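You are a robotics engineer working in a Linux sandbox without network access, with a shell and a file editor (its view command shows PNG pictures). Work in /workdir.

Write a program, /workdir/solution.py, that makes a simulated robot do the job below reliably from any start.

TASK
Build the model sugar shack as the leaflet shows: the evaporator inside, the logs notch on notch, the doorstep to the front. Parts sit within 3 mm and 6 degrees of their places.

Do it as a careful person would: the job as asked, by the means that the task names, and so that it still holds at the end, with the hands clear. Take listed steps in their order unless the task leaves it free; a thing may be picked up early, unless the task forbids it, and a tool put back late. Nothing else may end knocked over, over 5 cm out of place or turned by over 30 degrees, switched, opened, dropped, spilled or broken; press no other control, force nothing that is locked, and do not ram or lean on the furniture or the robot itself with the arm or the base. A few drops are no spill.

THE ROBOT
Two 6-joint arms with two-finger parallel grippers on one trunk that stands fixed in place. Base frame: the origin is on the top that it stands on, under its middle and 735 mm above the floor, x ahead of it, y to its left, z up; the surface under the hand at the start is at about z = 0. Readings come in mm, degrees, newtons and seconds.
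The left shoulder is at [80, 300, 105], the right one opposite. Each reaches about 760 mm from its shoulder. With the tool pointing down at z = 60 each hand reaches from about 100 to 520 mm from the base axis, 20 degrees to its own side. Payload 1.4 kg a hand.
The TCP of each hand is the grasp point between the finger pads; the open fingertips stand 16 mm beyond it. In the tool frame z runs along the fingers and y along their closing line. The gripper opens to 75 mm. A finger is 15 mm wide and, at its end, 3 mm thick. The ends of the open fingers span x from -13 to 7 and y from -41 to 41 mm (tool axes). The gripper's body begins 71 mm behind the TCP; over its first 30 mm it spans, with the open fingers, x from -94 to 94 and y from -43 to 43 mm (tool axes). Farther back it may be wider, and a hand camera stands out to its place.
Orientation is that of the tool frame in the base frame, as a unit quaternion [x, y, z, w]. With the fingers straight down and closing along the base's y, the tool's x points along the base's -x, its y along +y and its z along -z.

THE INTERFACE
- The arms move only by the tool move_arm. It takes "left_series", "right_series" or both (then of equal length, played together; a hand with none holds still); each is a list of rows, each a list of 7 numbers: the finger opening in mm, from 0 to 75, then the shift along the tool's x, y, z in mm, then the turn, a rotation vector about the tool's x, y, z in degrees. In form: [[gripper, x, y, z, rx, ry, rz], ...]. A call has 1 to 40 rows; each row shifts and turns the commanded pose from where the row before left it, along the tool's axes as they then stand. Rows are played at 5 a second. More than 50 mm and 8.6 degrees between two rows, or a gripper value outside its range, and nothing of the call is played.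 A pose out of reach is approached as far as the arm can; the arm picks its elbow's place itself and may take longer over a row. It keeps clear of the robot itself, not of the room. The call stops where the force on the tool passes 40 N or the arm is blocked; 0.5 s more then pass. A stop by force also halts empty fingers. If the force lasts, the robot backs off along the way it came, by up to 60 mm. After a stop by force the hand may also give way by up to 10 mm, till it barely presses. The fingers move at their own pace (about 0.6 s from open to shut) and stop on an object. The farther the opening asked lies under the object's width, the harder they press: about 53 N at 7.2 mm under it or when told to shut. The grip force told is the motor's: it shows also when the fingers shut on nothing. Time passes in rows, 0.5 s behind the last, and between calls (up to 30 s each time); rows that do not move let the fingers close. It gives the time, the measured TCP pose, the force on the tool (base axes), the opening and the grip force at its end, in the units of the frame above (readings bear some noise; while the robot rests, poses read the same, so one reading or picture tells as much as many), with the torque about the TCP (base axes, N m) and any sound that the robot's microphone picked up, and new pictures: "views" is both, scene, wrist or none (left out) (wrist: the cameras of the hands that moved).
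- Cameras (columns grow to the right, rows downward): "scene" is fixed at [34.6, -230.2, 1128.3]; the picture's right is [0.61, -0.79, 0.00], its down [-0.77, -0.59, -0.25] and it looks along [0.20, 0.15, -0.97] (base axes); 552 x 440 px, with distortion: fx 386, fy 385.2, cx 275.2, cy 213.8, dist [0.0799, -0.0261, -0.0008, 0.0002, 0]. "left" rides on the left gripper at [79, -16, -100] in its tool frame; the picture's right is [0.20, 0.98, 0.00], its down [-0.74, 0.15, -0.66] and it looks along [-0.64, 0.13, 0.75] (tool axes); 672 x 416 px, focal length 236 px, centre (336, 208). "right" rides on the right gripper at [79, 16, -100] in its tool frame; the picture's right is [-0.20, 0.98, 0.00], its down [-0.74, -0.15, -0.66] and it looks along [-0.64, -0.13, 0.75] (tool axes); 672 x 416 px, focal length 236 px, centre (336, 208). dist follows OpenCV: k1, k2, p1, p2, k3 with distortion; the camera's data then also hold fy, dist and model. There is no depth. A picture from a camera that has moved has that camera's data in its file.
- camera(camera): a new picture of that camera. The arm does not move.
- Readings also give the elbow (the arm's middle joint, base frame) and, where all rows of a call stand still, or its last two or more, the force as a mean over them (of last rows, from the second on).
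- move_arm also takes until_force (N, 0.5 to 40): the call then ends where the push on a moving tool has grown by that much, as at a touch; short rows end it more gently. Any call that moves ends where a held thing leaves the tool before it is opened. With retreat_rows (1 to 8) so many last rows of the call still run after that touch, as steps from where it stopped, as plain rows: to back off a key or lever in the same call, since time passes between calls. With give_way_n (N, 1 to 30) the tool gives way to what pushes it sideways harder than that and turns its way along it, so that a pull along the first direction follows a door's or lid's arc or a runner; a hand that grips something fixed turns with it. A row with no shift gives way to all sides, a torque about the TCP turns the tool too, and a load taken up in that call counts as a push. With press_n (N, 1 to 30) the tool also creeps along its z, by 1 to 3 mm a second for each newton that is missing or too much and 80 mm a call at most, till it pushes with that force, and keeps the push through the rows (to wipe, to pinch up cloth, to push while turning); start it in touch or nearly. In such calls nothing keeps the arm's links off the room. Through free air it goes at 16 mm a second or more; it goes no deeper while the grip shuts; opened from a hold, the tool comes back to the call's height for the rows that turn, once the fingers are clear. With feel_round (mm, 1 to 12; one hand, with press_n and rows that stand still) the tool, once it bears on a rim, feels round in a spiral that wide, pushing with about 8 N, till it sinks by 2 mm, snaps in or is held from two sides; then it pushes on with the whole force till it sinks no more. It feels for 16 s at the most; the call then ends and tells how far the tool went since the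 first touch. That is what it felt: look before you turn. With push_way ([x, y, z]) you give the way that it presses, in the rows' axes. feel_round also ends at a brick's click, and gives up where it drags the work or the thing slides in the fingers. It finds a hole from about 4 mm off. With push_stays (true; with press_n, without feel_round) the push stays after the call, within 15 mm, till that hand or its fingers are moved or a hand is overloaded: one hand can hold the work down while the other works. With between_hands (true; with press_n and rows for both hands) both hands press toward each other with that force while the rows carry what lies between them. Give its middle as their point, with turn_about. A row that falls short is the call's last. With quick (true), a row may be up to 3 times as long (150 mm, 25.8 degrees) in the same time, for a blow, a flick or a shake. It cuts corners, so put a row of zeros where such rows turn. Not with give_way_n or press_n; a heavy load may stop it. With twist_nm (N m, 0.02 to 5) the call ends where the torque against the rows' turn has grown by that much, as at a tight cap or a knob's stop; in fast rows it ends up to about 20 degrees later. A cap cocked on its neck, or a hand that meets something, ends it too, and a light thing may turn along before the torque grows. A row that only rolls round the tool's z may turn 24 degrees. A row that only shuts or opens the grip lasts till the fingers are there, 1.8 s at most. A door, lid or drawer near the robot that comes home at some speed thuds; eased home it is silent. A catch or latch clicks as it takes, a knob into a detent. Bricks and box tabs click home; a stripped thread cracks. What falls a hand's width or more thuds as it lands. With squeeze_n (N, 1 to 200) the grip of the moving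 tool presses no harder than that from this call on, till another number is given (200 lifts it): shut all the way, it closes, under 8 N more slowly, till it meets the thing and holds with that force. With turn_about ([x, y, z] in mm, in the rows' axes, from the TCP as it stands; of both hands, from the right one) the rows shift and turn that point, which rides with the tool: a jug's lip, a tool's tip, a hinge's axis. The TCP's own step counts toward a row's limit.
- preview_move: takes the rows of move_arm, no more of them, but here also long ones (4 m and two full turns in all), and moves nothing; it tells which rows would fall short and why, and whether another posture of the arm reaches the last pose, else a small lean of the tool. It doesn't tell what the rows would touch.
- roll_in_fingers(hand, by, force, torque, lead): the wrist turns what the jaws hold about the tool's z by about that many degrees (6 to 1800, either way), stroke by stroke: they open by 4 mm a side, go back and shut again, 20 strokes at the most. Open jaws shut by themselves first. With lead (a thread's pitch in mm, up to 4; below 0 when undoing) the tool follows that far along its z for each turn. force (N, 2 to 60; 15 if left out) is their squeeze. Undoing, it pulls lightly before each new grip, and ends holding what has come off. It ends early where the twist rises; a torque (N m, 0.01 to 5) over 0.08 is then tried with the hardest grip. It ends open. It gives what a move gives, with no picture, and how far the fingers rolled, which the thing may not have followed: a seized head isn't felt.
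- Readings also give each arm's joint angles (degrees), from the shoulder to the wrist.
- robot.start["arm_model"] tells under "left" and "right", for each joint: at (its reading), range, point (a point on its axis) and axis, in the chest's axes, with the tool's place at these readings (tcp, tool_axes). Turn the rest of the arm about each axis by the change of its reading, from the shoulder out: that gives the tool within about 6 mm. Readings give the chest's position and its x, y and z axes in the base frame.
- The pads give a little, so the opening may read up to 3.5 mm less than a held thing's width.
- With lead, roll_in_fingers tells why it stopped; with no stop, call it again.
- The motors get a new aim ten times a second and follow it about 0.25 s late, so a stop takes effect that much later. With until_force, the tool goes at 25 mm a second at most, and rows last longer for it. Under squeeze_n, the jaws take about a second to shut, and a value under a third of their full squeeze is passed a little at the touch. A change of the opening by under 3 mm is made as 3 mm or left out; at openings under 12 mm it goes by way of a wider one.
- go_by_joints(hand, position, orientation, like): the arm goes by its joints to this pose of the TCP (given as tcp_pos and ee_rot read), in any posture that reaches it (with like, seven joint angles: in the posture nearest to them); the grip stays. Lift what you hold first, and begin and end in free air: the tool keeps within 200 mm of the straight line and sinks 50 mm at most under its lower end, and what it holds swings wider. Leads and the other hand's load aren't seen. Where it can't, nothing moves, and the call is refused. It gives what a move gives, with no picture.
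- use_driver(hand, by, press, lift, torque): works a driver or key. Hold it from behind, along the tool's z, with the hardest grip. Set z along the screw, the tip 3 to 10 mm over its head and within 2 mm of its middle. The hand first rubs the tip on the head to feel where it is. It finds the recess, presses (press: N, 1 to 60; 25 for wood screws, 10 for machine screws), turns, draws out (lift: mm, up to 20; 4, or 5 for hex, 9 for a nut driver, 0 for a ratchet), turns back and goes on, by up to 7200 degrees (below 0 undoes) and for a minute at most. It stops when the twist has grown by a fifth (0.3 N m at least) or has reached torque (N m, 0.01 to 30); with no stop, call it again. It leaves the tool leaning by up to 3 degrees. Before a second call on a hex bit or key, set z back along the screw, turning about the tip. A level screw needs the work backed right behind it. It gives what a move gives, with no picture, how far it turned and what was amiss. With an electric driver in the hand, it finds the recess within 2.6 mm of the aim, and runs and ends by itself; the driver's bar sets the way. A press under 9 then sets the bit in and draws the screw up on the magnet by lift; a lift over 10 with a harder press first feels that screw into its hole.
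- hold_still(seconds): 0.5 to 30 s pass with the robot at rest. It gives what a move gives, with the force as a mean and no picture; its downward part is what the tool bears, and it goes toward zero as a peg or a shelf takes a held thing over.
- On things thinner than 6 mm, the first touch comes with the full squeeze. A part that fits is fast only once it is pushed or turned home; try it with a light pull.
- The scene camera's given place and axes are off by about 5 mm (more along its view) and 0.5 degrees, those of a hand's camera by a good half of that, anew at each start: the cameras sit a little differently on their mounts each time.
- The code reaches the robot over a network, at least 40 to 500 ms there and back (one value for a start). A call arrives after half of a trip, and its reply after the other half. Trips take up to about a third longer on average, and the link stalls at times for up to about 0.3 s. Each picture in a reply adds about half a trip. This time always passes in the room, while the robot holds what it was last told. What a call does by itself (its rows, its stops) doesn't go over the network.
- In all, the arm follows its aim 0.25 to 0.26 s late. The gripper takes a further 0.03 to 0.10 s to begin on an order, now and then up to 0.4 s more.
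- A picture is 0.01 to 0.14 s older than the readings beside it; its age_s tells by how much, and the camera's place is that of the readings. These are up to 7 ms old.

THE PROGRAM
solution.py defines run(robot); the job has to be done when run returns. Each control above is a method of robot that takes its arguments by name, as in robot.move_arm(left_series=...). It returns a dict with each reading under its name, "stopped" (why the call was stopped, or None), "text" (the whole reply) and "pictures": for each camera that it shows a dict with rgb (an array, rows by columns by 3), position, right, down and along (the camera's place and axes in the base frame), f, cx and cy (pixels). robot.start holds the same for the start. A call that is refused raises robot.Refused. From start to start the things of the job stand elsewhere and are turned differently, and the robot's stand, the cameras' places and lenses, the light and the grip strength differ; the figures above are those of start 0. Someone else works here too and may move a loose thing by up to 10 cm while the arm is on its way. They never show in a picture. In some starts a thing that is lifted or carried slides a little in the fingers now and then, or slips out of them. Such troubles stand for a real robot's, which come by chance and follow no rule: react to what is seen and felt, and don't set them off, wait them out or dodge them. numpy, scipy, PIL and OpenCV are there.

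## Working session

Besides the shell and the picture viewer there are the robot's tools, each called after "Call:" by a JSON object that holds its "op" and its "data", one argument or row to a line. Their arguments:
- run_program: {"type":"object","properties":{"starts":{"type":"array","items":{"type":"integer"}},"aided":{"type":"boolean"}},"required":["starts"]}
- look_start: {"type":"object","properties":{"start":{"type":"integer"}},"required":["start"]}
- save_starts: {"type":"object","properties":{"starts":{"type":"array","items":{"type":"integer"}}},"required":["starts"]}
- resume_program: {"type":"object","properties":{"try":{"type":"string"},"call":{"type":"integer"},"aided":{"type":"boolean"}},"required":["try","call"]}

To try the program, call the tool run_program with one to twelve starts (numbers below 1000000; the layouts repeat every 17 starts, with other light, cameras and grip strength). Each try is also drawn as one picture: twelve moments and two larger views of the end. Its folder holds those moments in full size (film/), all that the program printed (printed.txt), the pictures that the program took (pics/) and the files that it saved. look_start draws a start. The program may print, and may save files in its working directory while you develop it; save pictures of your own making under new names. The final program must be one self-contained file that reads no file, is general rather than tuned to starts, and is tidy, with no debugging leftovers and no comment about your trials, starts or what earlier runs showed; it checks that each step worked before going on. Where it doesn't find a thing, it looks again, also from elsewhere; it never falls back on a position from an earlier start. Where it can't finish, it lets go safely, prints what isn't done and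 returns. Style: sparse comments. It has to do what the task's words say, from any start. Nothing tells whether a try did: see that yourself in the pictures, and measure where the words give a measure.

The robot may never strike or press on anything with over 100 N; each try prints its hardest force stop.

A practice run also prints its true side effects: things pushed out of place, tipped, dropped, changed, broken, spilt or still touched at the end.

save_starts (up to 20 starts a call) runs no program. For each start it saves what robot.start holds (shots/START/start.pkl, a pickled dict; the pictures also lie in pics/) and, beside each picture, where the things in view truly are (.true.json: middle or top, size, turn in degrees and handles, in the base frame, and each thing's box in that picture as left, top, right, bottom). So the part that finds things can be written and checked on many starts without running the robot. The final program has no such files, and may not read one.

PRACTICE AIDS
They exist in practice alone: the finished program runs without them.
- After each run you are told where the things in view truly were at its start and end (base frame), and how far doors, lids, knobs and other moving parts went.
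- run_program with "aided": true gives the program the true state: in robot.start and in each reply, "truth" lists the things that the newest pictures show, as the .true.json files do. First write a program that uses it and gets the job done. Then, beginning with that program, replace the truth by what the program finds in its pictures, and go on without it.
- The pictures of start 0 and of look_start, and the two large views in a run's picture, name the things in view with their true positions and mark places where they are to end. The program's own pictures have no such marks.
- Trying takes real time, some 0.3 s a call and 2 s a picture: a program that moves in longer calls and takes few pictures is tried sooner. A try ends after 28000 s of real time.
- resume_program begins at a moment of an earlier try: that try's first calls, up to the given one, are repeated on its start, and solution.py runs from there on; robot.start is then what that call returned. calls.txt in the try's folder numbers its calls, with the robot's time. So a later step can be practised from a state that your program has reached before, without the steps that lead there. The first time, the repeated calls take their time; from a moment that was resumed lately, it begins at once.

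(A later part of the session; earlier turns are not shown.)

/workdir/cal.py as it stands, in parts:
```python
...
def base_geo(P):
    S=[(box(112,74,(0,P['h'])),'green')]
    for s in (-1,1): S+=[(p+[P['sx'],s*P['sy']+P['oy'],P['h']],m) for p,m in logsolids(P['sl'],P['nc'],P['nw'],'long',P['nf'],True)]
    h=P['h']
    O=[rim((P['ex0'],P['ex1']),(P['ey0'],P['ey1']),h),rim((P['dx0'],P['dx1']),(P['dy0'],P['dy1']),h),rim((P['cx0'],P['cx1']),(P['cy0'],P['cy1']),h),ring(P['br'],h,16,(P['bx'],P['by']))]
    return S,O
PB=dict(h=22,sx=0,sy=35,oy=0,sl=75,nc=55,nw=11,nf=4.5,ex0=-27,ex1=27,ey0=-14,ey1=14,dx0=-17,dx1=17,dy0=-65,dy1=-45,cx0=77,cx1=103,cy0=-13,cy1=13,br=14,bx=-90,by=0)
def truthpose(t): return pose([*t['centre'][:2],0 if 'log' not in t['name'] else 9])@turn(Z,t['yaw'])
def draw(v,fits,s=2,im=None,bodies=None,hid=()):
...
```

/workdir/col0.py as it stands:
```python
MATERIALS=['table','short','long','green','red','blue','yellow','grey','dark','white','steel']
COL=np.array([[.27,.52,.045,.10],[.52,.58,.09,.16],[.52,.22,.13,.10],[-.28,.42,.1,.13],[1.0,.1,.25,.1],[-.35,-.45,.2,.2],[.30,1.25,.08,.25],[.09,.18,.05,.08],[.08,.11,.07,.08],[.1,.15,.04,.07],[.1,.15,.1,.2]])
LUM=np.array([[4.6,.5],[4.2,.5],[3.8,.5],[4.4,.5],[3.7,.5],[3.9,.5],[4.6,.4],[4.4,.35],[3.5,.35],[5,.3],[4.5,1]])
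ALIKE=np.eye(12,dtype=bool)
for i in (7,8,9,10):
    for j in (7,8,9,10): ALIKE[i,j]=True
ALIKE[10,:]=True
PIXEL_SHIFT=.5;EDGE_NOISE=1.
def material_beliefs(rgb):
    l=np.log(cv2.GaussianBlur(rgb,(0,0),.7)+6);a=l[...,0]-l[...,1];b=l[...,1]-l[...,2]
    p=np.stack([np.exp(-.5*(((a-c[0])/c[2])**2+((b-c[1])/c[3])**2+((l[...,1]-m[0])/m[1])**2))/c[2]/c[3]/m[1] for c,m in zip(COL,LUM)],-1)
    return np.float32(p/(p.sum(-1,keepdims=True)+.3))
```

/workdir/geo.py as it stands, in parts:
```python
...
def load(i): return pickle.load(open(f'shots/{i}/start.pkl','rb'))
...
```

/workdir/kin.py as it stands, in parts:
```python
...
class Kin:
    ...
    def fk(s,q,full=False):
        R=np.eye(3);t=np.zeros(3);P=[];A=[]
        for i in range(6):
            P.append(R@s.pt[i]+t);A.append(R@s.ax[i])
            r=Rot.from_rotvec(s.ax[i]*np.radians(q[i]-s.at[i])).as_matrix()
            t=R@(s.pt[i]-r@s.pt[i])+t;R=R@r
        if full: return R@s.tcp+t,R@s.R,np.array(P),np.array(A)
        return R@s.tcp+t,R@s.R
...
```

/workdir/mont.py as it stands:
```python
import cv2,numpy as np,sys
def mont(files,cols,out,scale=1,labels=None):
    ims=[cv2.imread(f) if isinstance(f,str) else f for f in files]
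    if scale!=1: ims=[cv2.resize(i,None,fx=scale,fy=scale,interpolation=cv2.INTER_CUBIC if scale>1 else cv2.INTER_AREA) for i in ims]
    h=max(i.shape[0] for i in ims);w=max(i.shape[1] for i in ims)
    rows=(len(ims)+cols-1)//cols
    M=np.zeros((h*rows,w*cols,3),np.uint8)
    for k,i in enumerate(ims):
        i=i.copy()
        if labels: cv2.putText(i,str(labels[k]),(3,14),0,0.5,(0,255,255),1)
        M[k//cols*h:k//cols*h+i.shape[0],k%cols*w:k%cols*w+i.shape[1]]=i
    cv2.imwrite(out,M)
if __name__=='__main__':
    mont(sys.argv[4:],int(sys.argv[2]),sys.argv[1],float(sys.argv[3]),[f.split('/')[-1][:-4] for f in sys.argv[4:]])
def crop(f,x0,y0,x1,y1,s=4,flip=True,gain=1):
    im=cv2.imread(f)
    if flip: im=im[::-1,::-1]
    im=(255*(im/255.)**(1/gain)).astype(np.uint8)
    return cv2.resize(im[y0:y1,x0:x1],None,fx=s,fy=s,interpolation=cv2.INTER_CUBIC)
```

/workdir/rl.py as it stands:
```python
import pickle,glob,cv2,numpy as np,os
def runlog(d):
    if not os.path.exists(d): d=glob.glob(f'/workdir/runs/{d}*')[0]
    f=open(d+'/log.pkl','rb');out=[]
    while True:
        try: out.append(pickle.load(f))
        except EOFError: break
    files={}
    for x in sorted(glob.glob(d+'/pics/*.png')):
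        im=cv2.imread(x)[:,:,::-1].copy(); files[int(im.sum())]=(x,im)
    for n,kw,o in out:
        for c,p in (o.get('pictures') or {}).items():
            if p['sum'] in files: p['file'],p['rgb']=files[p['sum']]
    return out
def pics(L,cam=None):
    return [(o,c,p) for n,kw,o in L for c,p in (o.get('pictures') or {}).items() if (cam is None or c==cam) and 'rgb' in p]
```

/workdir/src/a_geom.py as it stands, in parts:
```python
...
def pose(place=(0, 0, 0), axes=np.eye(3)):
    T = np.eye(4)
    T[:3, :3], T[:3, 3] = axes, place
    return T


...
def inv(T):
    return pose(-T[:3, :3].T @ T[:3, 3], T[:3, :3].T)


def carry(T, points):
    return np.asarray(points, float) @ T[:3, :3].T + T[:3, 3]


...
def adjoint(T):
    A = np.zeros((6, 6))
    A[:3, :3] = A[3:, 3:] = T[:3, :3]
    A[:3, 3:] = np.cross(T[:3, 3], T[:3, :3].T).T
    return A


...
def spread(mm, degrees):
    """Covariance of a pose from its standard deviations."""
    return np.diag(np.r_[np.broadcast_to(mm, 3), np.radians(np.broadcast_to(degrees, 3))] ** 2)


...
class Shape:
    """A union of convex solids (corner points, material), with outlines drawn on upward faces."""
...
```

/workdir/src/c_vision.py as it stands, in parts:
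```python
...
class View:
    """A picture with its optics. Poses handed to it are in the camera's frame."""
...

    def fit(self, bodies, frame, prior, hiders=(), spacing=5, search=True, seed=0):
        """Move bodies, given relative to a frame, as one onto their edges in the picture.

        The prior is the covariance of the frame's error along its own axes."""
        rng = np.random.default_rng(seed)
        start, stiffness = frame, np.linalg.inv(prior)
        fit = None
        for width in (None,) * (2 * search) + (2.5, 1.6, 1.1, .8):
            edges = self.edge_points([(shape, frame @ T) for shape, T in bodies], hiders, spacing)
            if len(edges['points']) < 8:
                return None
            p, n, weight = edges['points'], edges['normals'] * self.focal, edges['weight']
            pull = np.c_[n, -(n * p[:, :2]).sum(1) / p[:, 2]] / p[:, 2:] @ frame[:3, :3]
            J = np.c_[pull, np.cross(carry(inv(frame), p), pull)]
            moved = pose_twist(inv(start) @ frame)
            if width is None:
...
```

View /workdir/view/a.png

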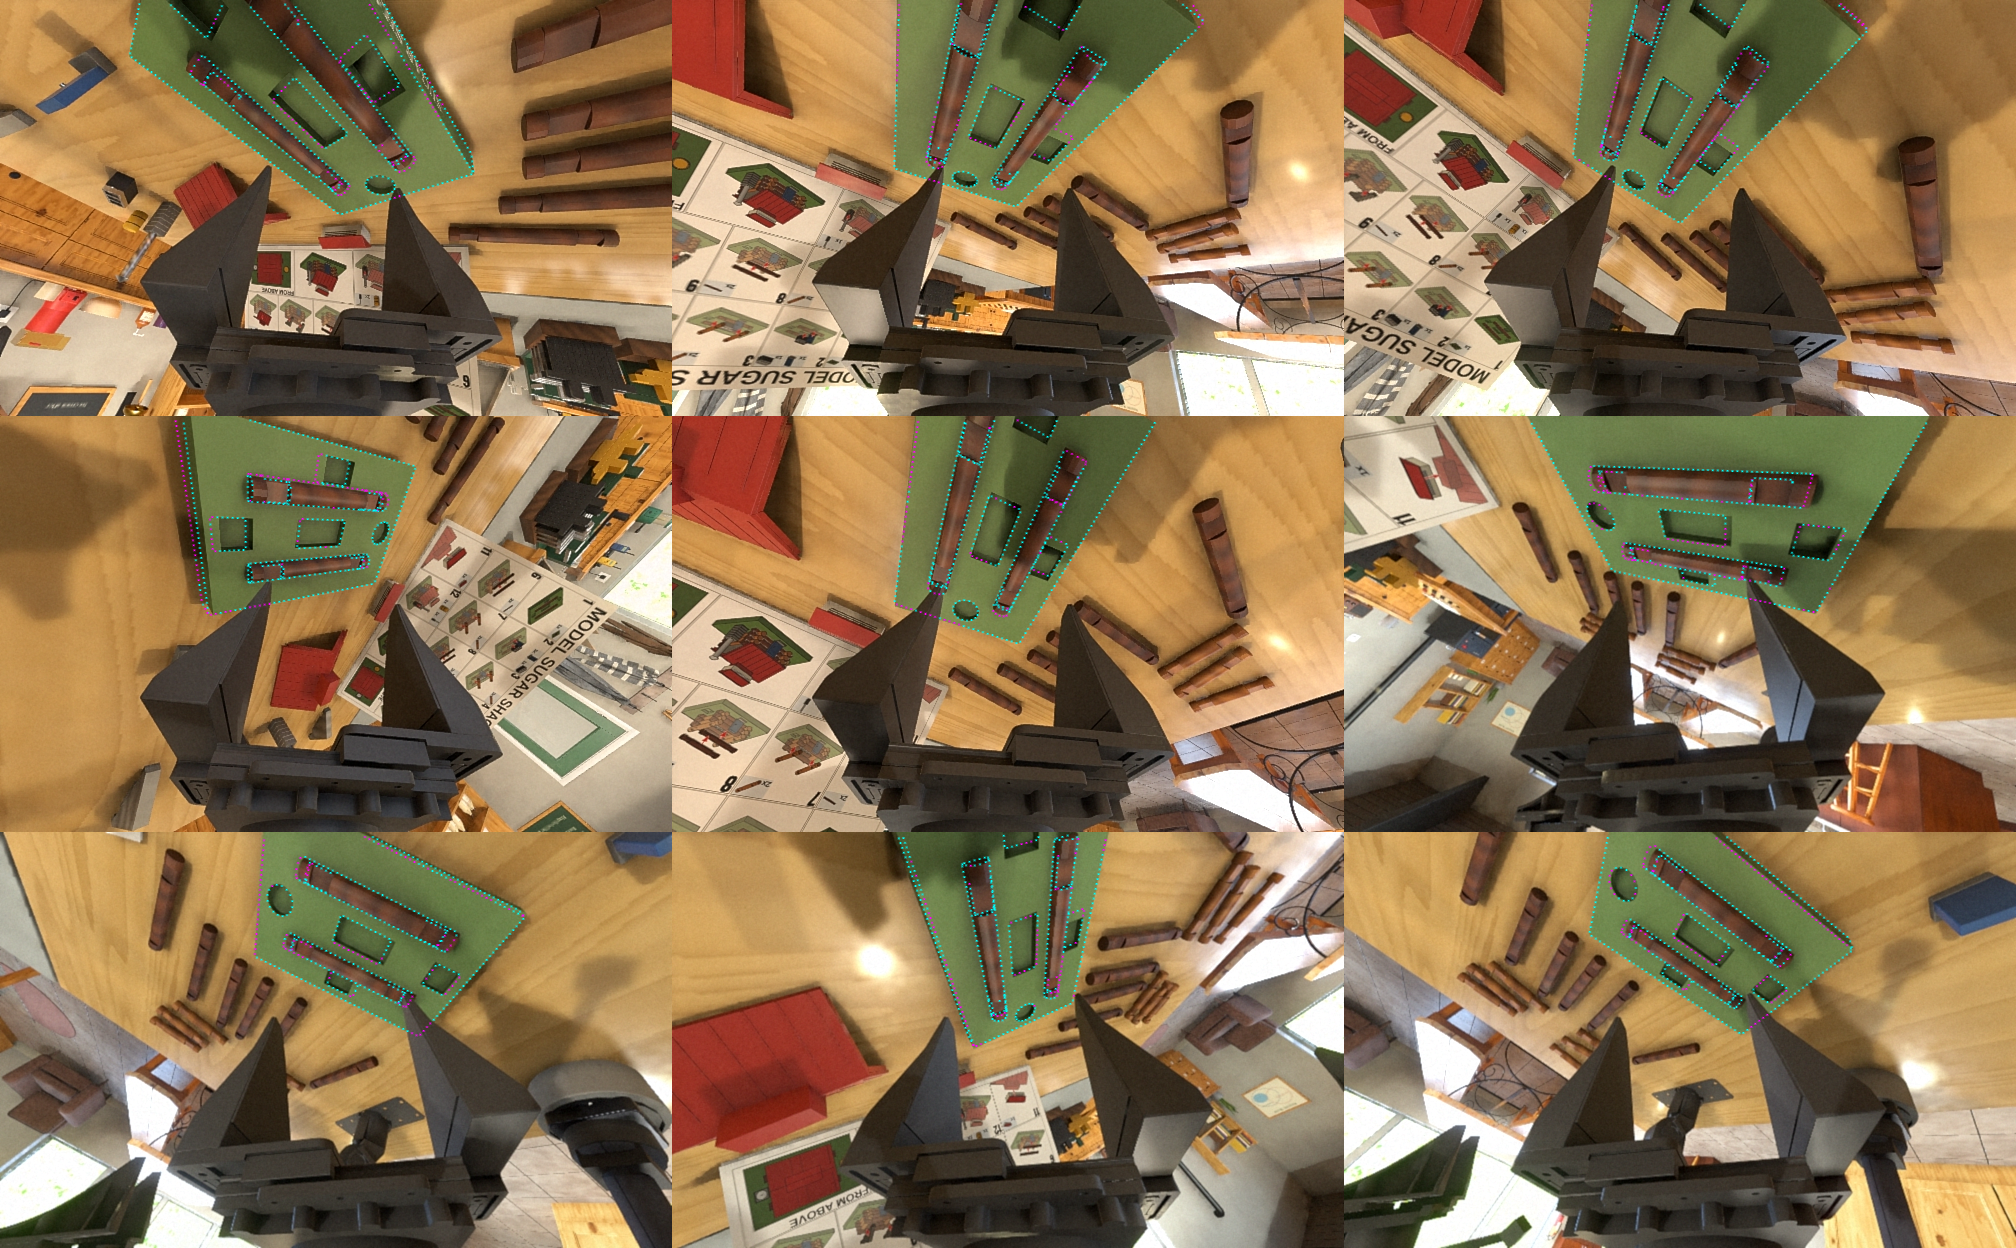

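```bash
cd /workdir; sed -i 's/spacing=5, search=True, seed=0)/spacing=5, search=True, seed=0, widths=(2.5, 1.6, 1.1, .8))/; s/(None,) \* (2 \* search) + (2.5, 1.6, 1.1, .8)/(None,) * (2 * search) + widths/' src/c_vision.py
cat >> cal.py <<'E'
def mkshape(g):
    return Shape(*g) if isinstance(g,tuple) else Shape(g)
def corners(g):
    S,O=g if isinstance(g,tuple) else (g,[])
    return np.vstack([p for p,m in S]+list(O))
def refine(geo,P,items,fixed=(),sched=(3,3,2,1.5,1,.8,.8),sig=3,verbose=True):
    "items: dicts v, F (frame), prior, hid, st (per picture settings)"
    keys=[k for k in P if k not in fixed];P=dict(P)
    for it,wd in enumerate(sched):
        H=np.eye(len(keys))/sig**2;g=np.zeros(len(keys));res=[]
        for I in items:
            G=(lambda Q:geo(Q,**I['st'])) if 'st' in I else geo
            S=mkshape(G(P));C=corners(G(P))
            dC=np.array([(corners(G({**P,k:P[k]+.01}))-C)/.01 for k in keys])
            v=I['v'];f=v.fit([(S,np.eye(4))],I['F'],I['prior'],I.get('hid',()),spacing=3,search=False,widths=(wd,wd))
            I['fit']=f
            if f is None: continue
            I['F']=F=f['frame'];e=f['edges'];p=e['points'];n=e['normals']*v.focal
            pull=np.c_[n,-(n*p[:,:2]).sum(1)/p[:,2]]/p[:,2:]@F[:3,:3]
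            J=np.c_[pull,np.cross(carry(inv(F),p),pull)]
            ed=S.edges[e['origin'][:,1].astype(int)];t=e['origin'][:,2][None,:,None]
            K=((dC[:,ed[:,0]]*(1-t)+dC[:,ed[:,1]]*t)*pull).sum(2).T
            w=f['w'];A=(J.T*w)@J+np.linalg.inv(I['prior']);Bm=(J.T*w)@K
            H+=(K.T*w)@K-Bm.T@np.linalg.solve(A,Bm);g+=(K.T*w)@f['offset']-Bm.T@np.linalg.solve(A,(J.T*w)@f['offset'])
            res.append((f['match'],np.sqrt(w@f['offset']**2/w.sum())))
        d=np.linalg.solve(H,g)
        for k,x in zip(keys,d): P[k]+=x
        if verbose: print(wd,np.mean(res,0).round(3),np.abs(d).max().round(2))
    sd=np.sqrt(np.diag(np.linalg.inv(H)))
    print(', '.join('%s=%.2f(%.2f)'%(k,P[k],s) for k,s in zip(keys,sd)))
    return P
def first(v,S,T,mm=8,deg=3,extra=None,hid=()):
    F=inv(v.camera)@T;A=adjoint(inv(F));pr=A@spread(mm,deg)@A.T
    if extra is not None: pr=pr+extra
    f=v.fit([(S,np.eye(4))],F,pr,hid,spacing=3)
    return dict(v=v,F=f['frame'] if f else F,prior=pr,fit=f,hid=hid)
E
cat > t2.py <<'E'
from cal import *
L=runlog('004');T=truthpose(L[0][2]['truth'][0])
B=Shape(*base_geo(PB));items=[]
for o,c,p in pics(L)[3:]:
    I=first(View(p),B,T);I['o']=o;I['c']=c;items.append(I)
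L6=runlog('006');T6=truthpose(L6[0][2]['truth'][0])
for o,c,p in pics(L6,'left')[-4:]: items.append(first(View(p),B,T6))
P=refine(base_geo,PB,items,sched=(4,4,3,3,2,1.5,1,.8,.8))
pickle.dump((P,[(I['c'],I['o'],I['F'],I['v'].camera,I['fit']['information']) for I in items if 'o' in I],T),open('base004.pkl','wb'))
mont([draw(I['v'],[I['fit']],3)[:700,500:1500] for I in items[-4:]+items[3:30:20]],2,'view/a.png')
E
time python3 t2.py
```

```text
4 [0.622 1.473] 5.24
4 [0.745 1.339] 2.63
3 [0.799 1.019] 2.55
3 [0.82 0.94] 2.0
2 [0.879 0.693] 0.84
1.5 [0.917 0.522] 0.79
1 [0.951 0.401] 0.49
0.8 [0.956 0.368] 0.55
0.8 [0.956 0.366] 0.67
h=10.65(0.24), sx=3.98(0.05), sy=34.21(0.01), oy=-0.02(0.03), sl=74.75(0.04), nc=54.04(0.04), nw=9.80(0.04), nf=4.14(0.05), ex0=-25.04(0.08), ex1=33.00(0.07), ey0=-13.13(0.05), ey1=13.09(0.05), dx0=-20.11(0.10), dx1=11.86(0.09), dy0=-65.27(0.06), dy1=-45.27(0.07), cx0=78.27(0.08), cx1=100.96(0.07), cy0=-13.07(0.07), cy1=12.99(0.08), br=14.09(0.06), bx=-88.03(0.10), by=0.10(0.09)
real	0m18.521s
user	0m32.203s
sys	0m0.918s
```

View /workdir/view/a.png

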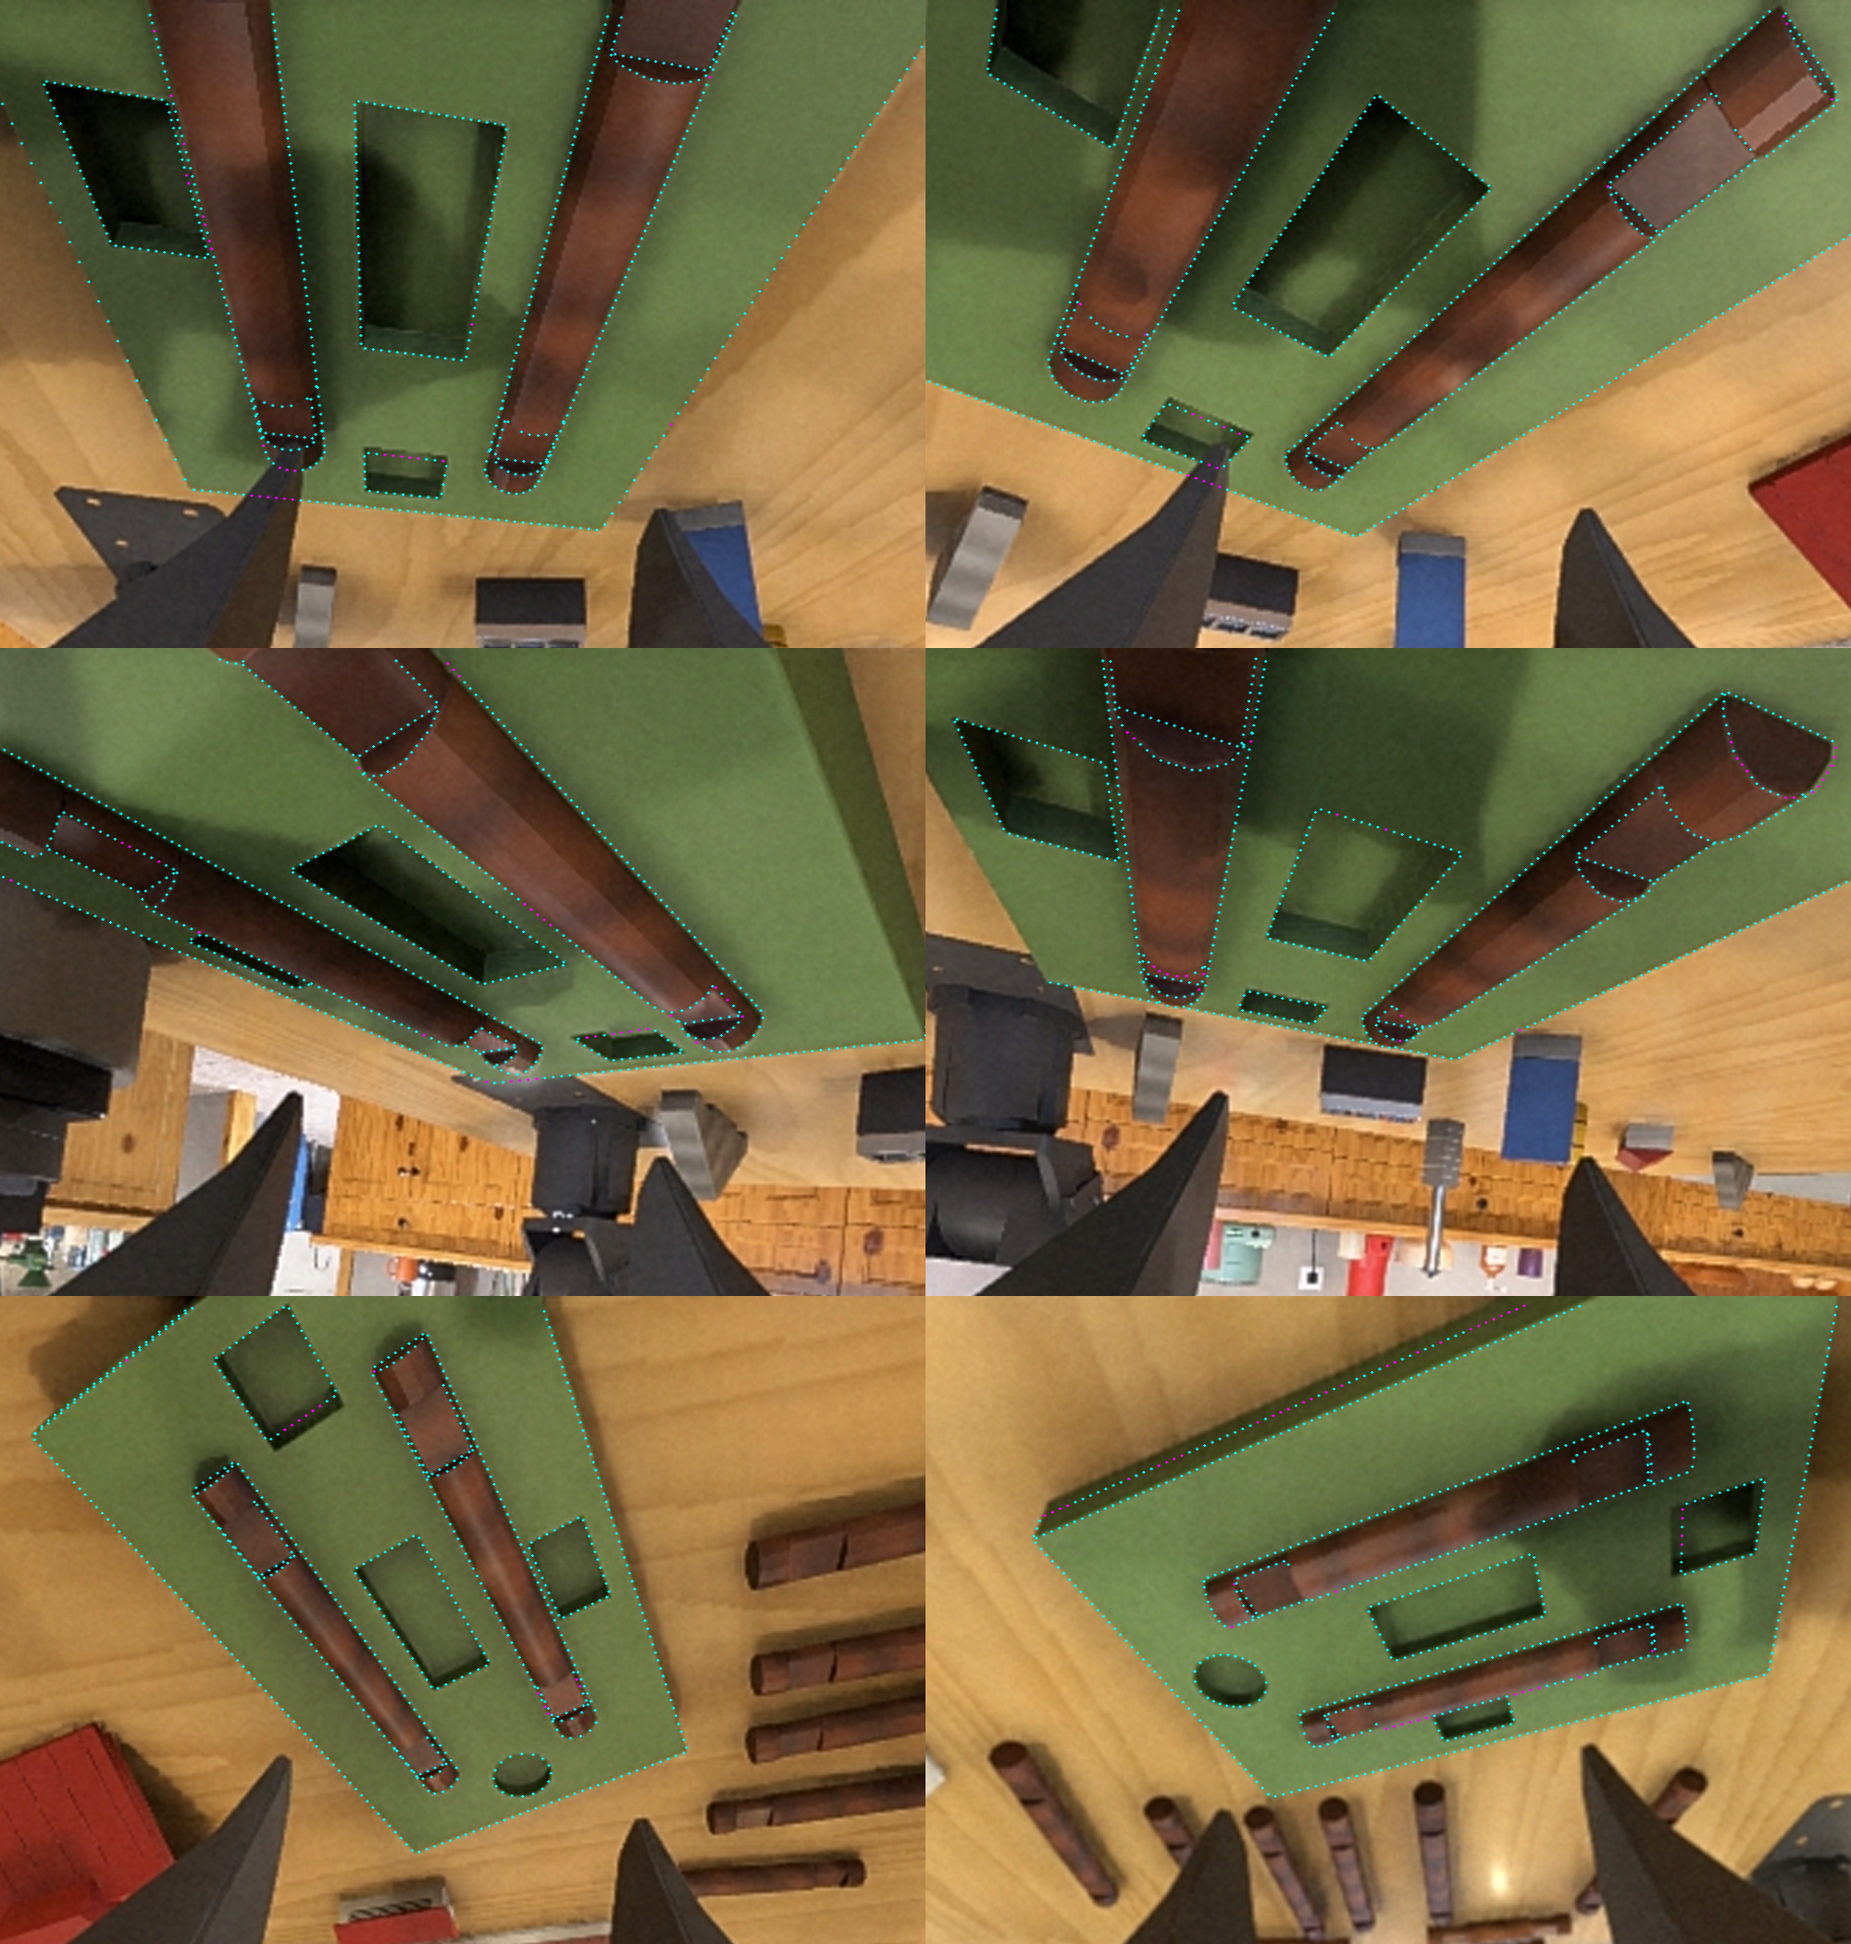

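```bash
cd /workdir; sed -i 's/^PB=.*/PB=dict(h=22,sx=4,sy=34,oy=0,sl=75,nc=54,nw=10,nf=4.3,ex0=-25,ex1=33,ey0=-13,ey1=13,dx0=-20,dx1=12,dy0=-65,dy1=-45,cx0=75,cx1=101,cy0=-13,cy1=13,br=14,bx=-88,by=0)/' cal.py; sed -i "s/sched=(4,4,3,3,2,1.5,1,.8,.8)/fixed=('h',),sched=(1.5,1,.8,.8,.6)/" t2.py; python3 t2.py
cat > t3.py <<'E'
from cal import *
from kin import Kin
from scipy.optimize import least_squares
P,D,T=pickle.load(open('base004.pkl','rb'));L=runlog('004');st=L[0][2]
np.set_printoptions(precision=2,suppress=True,linewidth=200)
for side in ('left','right'):
    k=Kin(st['arm_model'][side],np.array(st['chest position']))
    for c,o,F,C,info in D:
        if c!=side: continue
        q=np.array(o[side+'_joint angles'])[[0,1,3,4,5,6]]
        tool=pose(o[side+'_tcp_pos'],Rotation.from_quat(o[side+'_ee_rot']).as_matrix())
        p,R,Pj,A=k.fk(q,True)
        M=inv(tool)@C
        true=T@inv(F)@inv(M)
        e=np.r_[true[:3,3]-tool[:3,3],Rotation.from_matrix(true[:3,:3]@tool[:3,:3].T).as_rotvec()]
        J=np.vstack([np.cross(A,p-Pj).T,A.T])
        print(side[0],q.round(0),'fk',(p-tool[:3,3]).round(1),'e',(e*[1,1,1,57.3,57.3,57.3]).round(1),'dq',np.degrees(np.linalg.solve(J,e)).round(1),'cmd',)
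    print(M)
E
python3 t3.py
```

```text
1.5 [0.934 0.515] 0.29
1 [0.964 0.395] 0.05
0.8 [0.968 0.362] 0.02
0.8 [0.968 0.359] 0.02
0.6 [0.968 0.324] 0.01
sx=4.02(0.05), sy=34.22(0.01), oy=-0.02(0.03), sl=74.75(0.05), nc=54.04(0.04), nw=9.81(0.04), nf=4.15(0.05), ex0=-25.01(0.08), ex1=33.03(0.07), ey0=-13.14(0.05), ey1=13.08(0.05), dx0=-20.06(0.10), dx1=11.92(0.09), dy0=-65.28(0.06), dy1=-45.28(0.07), cx0=74.99(0.06), cx1=100.99(0.07), cy0=-13.08(0.07), cy1=12.98(0.07), br=14.09(0.07), bx=-88.01(0.10), by=0.10(0.09)
l [ 36.  10. 101.  52.  81.   2.] fk [ 0.  -0.1 -0.1] e [-5.   2.9  0.1 -0.4 -1.2  0.5] dq [ 0.3 -2.4  2.9 -1.8  0.6  0.6] cmd
l [ 43.   1. 108.  55. 100.  68.] fk [ 0.1 -0.  -0.4] e [-6.8 -3.6  0.8 -0.5 -0.8  0.4] dq [ 1.6 -1.3  1.3 -0.6  0.7  1.9] cmd
l [32. 22. 79. 82. 83. 60.] fk [-0.3 -0.1 -0.1] e [-5.6 -5.   1.2 -0.  -1.2  0.3] dq [ 1.4 -1.6  1.7 -1.3  0.6  1.7] cmd
l [48. 16. 76. 82. 98. 27.] fk [-0.4 -0.4  0. ] e [-7.1 -1.  -0.2 -0.8 -0.9  0.5] dq [ 1.  -2.1  2.7 -1.6  0.3  1.6] cmd
l [ 48.  15.  86.  72. 103.  39.] fk [0.2 0.  0.1] e [-8.1 -2.8 -0.1 -0.6 -0.9  0. ] dq [ 1.4 -1.7  2.1 -1.2  0.4  1.4] cmd
l [ 51.  12.  95.  69. 110.  80.] fk [ 0.  -0.1  0.1] e [-6.7 -5.1 -0.6 -0.4 -0.6  0.6] dq [ 1.6 -0.4  0.7 -0.2  0.4  2.3] cmd
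l [ 56.  28.  76.  74. 110.   1.] fk [ 0.4 -0.1  0.2] e [-5.7  0.6 -0.7 -0.8 -0.8  0.6] dq [ 0.7 -1.7  2.6 -1.6  0.3  1.3] cmd
l [ 22.   4.  99.  65.  61. -47.] fk [-0.3  0.2  0. ] e [-3.6  2.9  0.1 -0.3 -1.3  0.3] dq [-0.1 -2.2  2.4 -1.6  0.3  0.1] cmd
l [39. 12. 85. 73. 86.  0.] fk [-0.1 -0.2  0.4] e [-5.2  1.4  0.9 -0.6 -1.1  0.4] dq [ 0.5 -2.3  2.6 -1.5  0.4  0.8] cmd
l [30. 12. 84. 82. 80. 81.] fk [-0.2 -0.2  0.2] e [-5.1 -6.9  2.6  0.2 -1.2  0.1] dq [ 1.8 -1.1  0.5 -0.7  0.8  2. ] cmd
l [ 41.  -6. 116.  51.  96.  73.] fk [-0.2  0.   0. ] e [-7.1 -3.5  1.7 -0.4 -0.9  0.5] dq [ 1.8 -1.5  1.2 -0.4  1.   2.1] cmd
l [ 38.  -1. 102.  59.  82. -17.] fk [-0.1  0.1 -0.3] e [-5.7  1.8  0.5 -0.6 -1.2  0.2] dq [ 0.6 -2.4  2.4 -1.4  0.5  0.7] cmd
l [ 46.  27.  75.  76. 100.  23.] fk [-0.1 -0.1 -0.3] e [-5.8 -0.5 -0.4 -0.8 -1.   0.5] dq [ 0.7 -2.1  3.1 -2.   0.2  1.2] cmd
l [ 42. -12. 117.  53.  95.  74.] fk [-0.1 -0.2 -0.1] e [-7.4 -3.6  1.4 -0.5 -0.9  0.3] dq [ 2.  -1.6  1.2 -0.4  1.1  2.1] cmd
l [ 41.   1. 106.  52.  89.   7.] fk [-0.5 -0.1 -0.1] e [-6.8  1.3  0.5 -0.6 -1.1  0.3] dq [ 0.8 -2.4  2.5 -1.4  0.7  0.9] cmd
l [ 74.  25.  78.  84. 127.   5.] fk [ 0.1 -0.1  0.4] e [-7.2 -1.2 -2.7 -0.9 -0.7  0.6] dq [ 1.1 -0.5  1.2 -0.5  0.2  2.3] cmd
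l [ 48.  -5. 119.  44. 106.  63.] fk [0.1 0.2 0.1] e [-9.2 -3.7  0.3 -0.5 -0.8 -0. ] dq [ 2.1 -1.4  1.4 -0.4  1.1  1.9] cmd
l [36. 16. 78. 81. 85. 31.] fk [ 0.4 -0.1 -0.3] e [-7.  -1.7  0.8 -0.6 -1.3  0.2] dq [ 1.  -2.5  3.  -1.9  0.3  1.2] cmd
l [ 62.  10.  95.  66. 104. -72.] fk [-0.2  0.2  0.1] e [-2.1  1.   0.7 -1.1 -0.7  0.5] dq [ 0.3 -1.3  1.5 -1.3  0.3  0.8] cmd
l [ 38.   5. 102.  65.  92.  88.] fk [ 0.4 -0.1  0.1] e [-6.3 -6.   1.9 -0.2 -0.9  0.1] dq [ 1.9 -1.   0.7 -0.4  0.7  1.9] cmd
l [36. 20. 81. 79. 89. 64.] fk [-0.2 -0.1 -0.1] e [-5.8 -5.6  0.8 -0.2 -1.1  0.3] dq [ 1.5 -1.3  1.5 -1.1  0.5  1.8] cmd
l [ 59.  17.  90.  71. 121.  63.] fk [-0.2 -0.3  0.1] e [-8.2 -3.8 -2.6 -0.4 -0.6  0.6] dq [ 1.6 -0.3  1.1 -0.1  0.4  2.6] cmd
[[   0.2    -0.74   -0.64   77.86]
 [   0.98    0.15    0.13  -15.64]
 [  -0.     -0.66    0.75 -100.21]
 [   0.      0.      0.      1.  ]]
r [ 62.  28.  73.  70.  92. -74.] fk [-0.2  0.1  0. ] e [-4.   4.1  0.2  2.  -0.7 -1.6] dq [ 0.7 -1.4  2.2 -2.8  0.   2.3] cmd
r [ 46.  24.  70.  74.  75. -53.] fk [ 0.1 -0.2  0. ] e [-2.5  3.8  0.6  1.3 -1.1 -0.9] dq [ 0.6 -1.8  2.6 -2.9  0.2  1.6] cmd
r [35. 41. 54. 86. 66. 17.] fk [0.  0.1 0. ] e [-3.7  1.5 -2.7  1.4 -1.8 -1.2] dq [ 0.3 -4.6  8.  -6.4 -0.1  1.6] cmd
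r [ 61.   8. 104.  40.  94. -55.] fk [ 0.5 -0.2  0.2] e [-4.5  1.6  2.   2.  -0.2 -1. ] dq [ 0.6 -1.5  1.7 -2.   0.1  1.8] cmd
r [54. 30. 66. 75. 99. 34.] fk [ 0.2 -0.1  0.6] e [-6.3  5.4 -0.2  1.8 -1.2 -1. ] dq [ 1.1 -2.2  3.5 -3.1  0.3  2.1] cmd
r [46. 13. 98. 56. 89. 91.] fk [ 0.2 -0.1  0.2] e [-5.4  5.2  2.8  1.2 -1.4 -1.1] dq [ 1.4 -1.8  2.  -2.1  0.8  2.4] cmd
r [ 55.  17.  83.  69. 101.  82.] fk [-0.  -0.7 -0.4] e [-6.1  6.1  0.4  1.5 -1.3 -1.5] dq [ 1.5 -1.5  2.2 -2.1  0.8  3. ] cmd
r [55. 21. 82. 58. 98. 14.] fk [ 0.2 -0.2  0.4] e [-6.3  4.   2.1  2.4 -1.  -1.1] dq [ 0.9 -2.5  3.3 -3.1  0.1  2. ] cmd
r [ 63.  16.  81.  67.  97. -78.] fk [ 0.2  0.1 -0. ] e [-4.9  4.3  1.   2.1 -0.5 -1.4] dq [ 0.9 -1.1  1.6 -2.2  0.2  2.4] cmd
r [ 62.  26.  69.  72. 103. -11.] fk [ 0.2 -0.6 -0.1] e [-7.   4.8 -0.5  2.2 -0.7 -0.9] dq [ 1.  -1.9  2.8 -2.8  0.   2. ] cmd
r [57. 33. 55. 83. 99.  5.] fk [ 0.4 -0.1 -0.1] e [-6.1  5.1 -0.9  2.  -1.1 -1. ] dq [ 1.  -2.6  4.2 -3.6  0.1  2. ] cmd
r [43. 41. 50. 86. 80. 23.] fk [-0.3 -0.1 -0. ] e [-3.8  3.2 -1.2  1.5 -1.5 -1.1] dq [ 0.5 -3.8  6.5 -5.1  0.   1.7] cmd
r [ 60.  33.  59.  84.  91. -92.] fk [ 0.4 -0.1 -0.5] e [-3.5  4.5  0.   2.  -1.  -1.7] dq [ 0.7 -1.8  2.9 -3.3  0.   2.4] cmd
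r [ 38.   9. 100.  49.  71.  19.] fk [ 0.4 -0.2  0.5] e [-5.   1.7  7.2 -0.4 -0.9 -0.5] dq [ 1.2 -1.4 -0.1  0.6  1.5  1.3] cmd
r [ 59.  18.  89.  51.  99. -12.] fk [ 0.5 -0.3 -0.4] e [-4.8  2.3  0.7  2.1 -0.6 -1.2] dq [ 0.6 -1.8  2.5 -2.5  0.2  1.9] cmd
r [52. 10. 92. 55. 92. 18.] fk [0.1 0.4 0.1] e [-6.   3.4  0.8  2.  -1.  -0.8] dq [ 0.9 -2.2  3.  -2.8  0.2  1.8] cmd
r [49. 28. 65. 78. 90. 41.] fk [-0.  -0.1 -0. ] e [-5.3  4.9 -0.   1.5 -1.4 -1.1] dq [ 1.  -2.5  3.8 -3.3  0.3  2. ] cmd
r [ 61.  -8. 121.  32.  92. -85.] fk [-0.  -0.2  0. ] e [-7.   2.5  3.6  2.2 -0.4 -0.8] dq [ 1.4 -1.7  1.6 -1.9  0.7  2.3] cmd
r [ 55.  12.  84.  66.  86. -94.] fk [-0.1  0.4 -0.1] e [-5.2  4.2  2.6  1.9 -1.  -1.2] dq [ 1.2 -1.7  2.1 -2.7  0.4  2.3] cmd
r [ 52.  27.  73.  66.  84. -28.] fk [ 0.5 -0.1  0.1] e [-4.4  3.4  0.5  1.7 -1.  -1. ] dq [ 0.7 -2.1  3.2 -3.1  0.2  1.7] cmd
r [ 68.  35.  58.  81. 110. -22.] fk [ 0.2 -0.3 -0.3] e [-6.   4.6 -1.5  2.2 -0.7 -1.3] dq [ 0.8 -1.5  2.5 -2.6  0.   2.2] cmd
r [ 57.  29.  60.  84.  88. -91.] fk [ 0.2 -0.5  0.1] e [-5.   5.   0.6  2.  -1.  -1.3] dq [ 1.  -2.1  3.4 -3.6  0.1  2.3] cmd
[[  -0.2    -0.74   -0.64   78.93]
 [   0.98   -0.15   -0.13   16.54]
 [  -0.     -0.66    0.75 -101.1 ]
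 [   0.      0.      0.      1.  ]]
```

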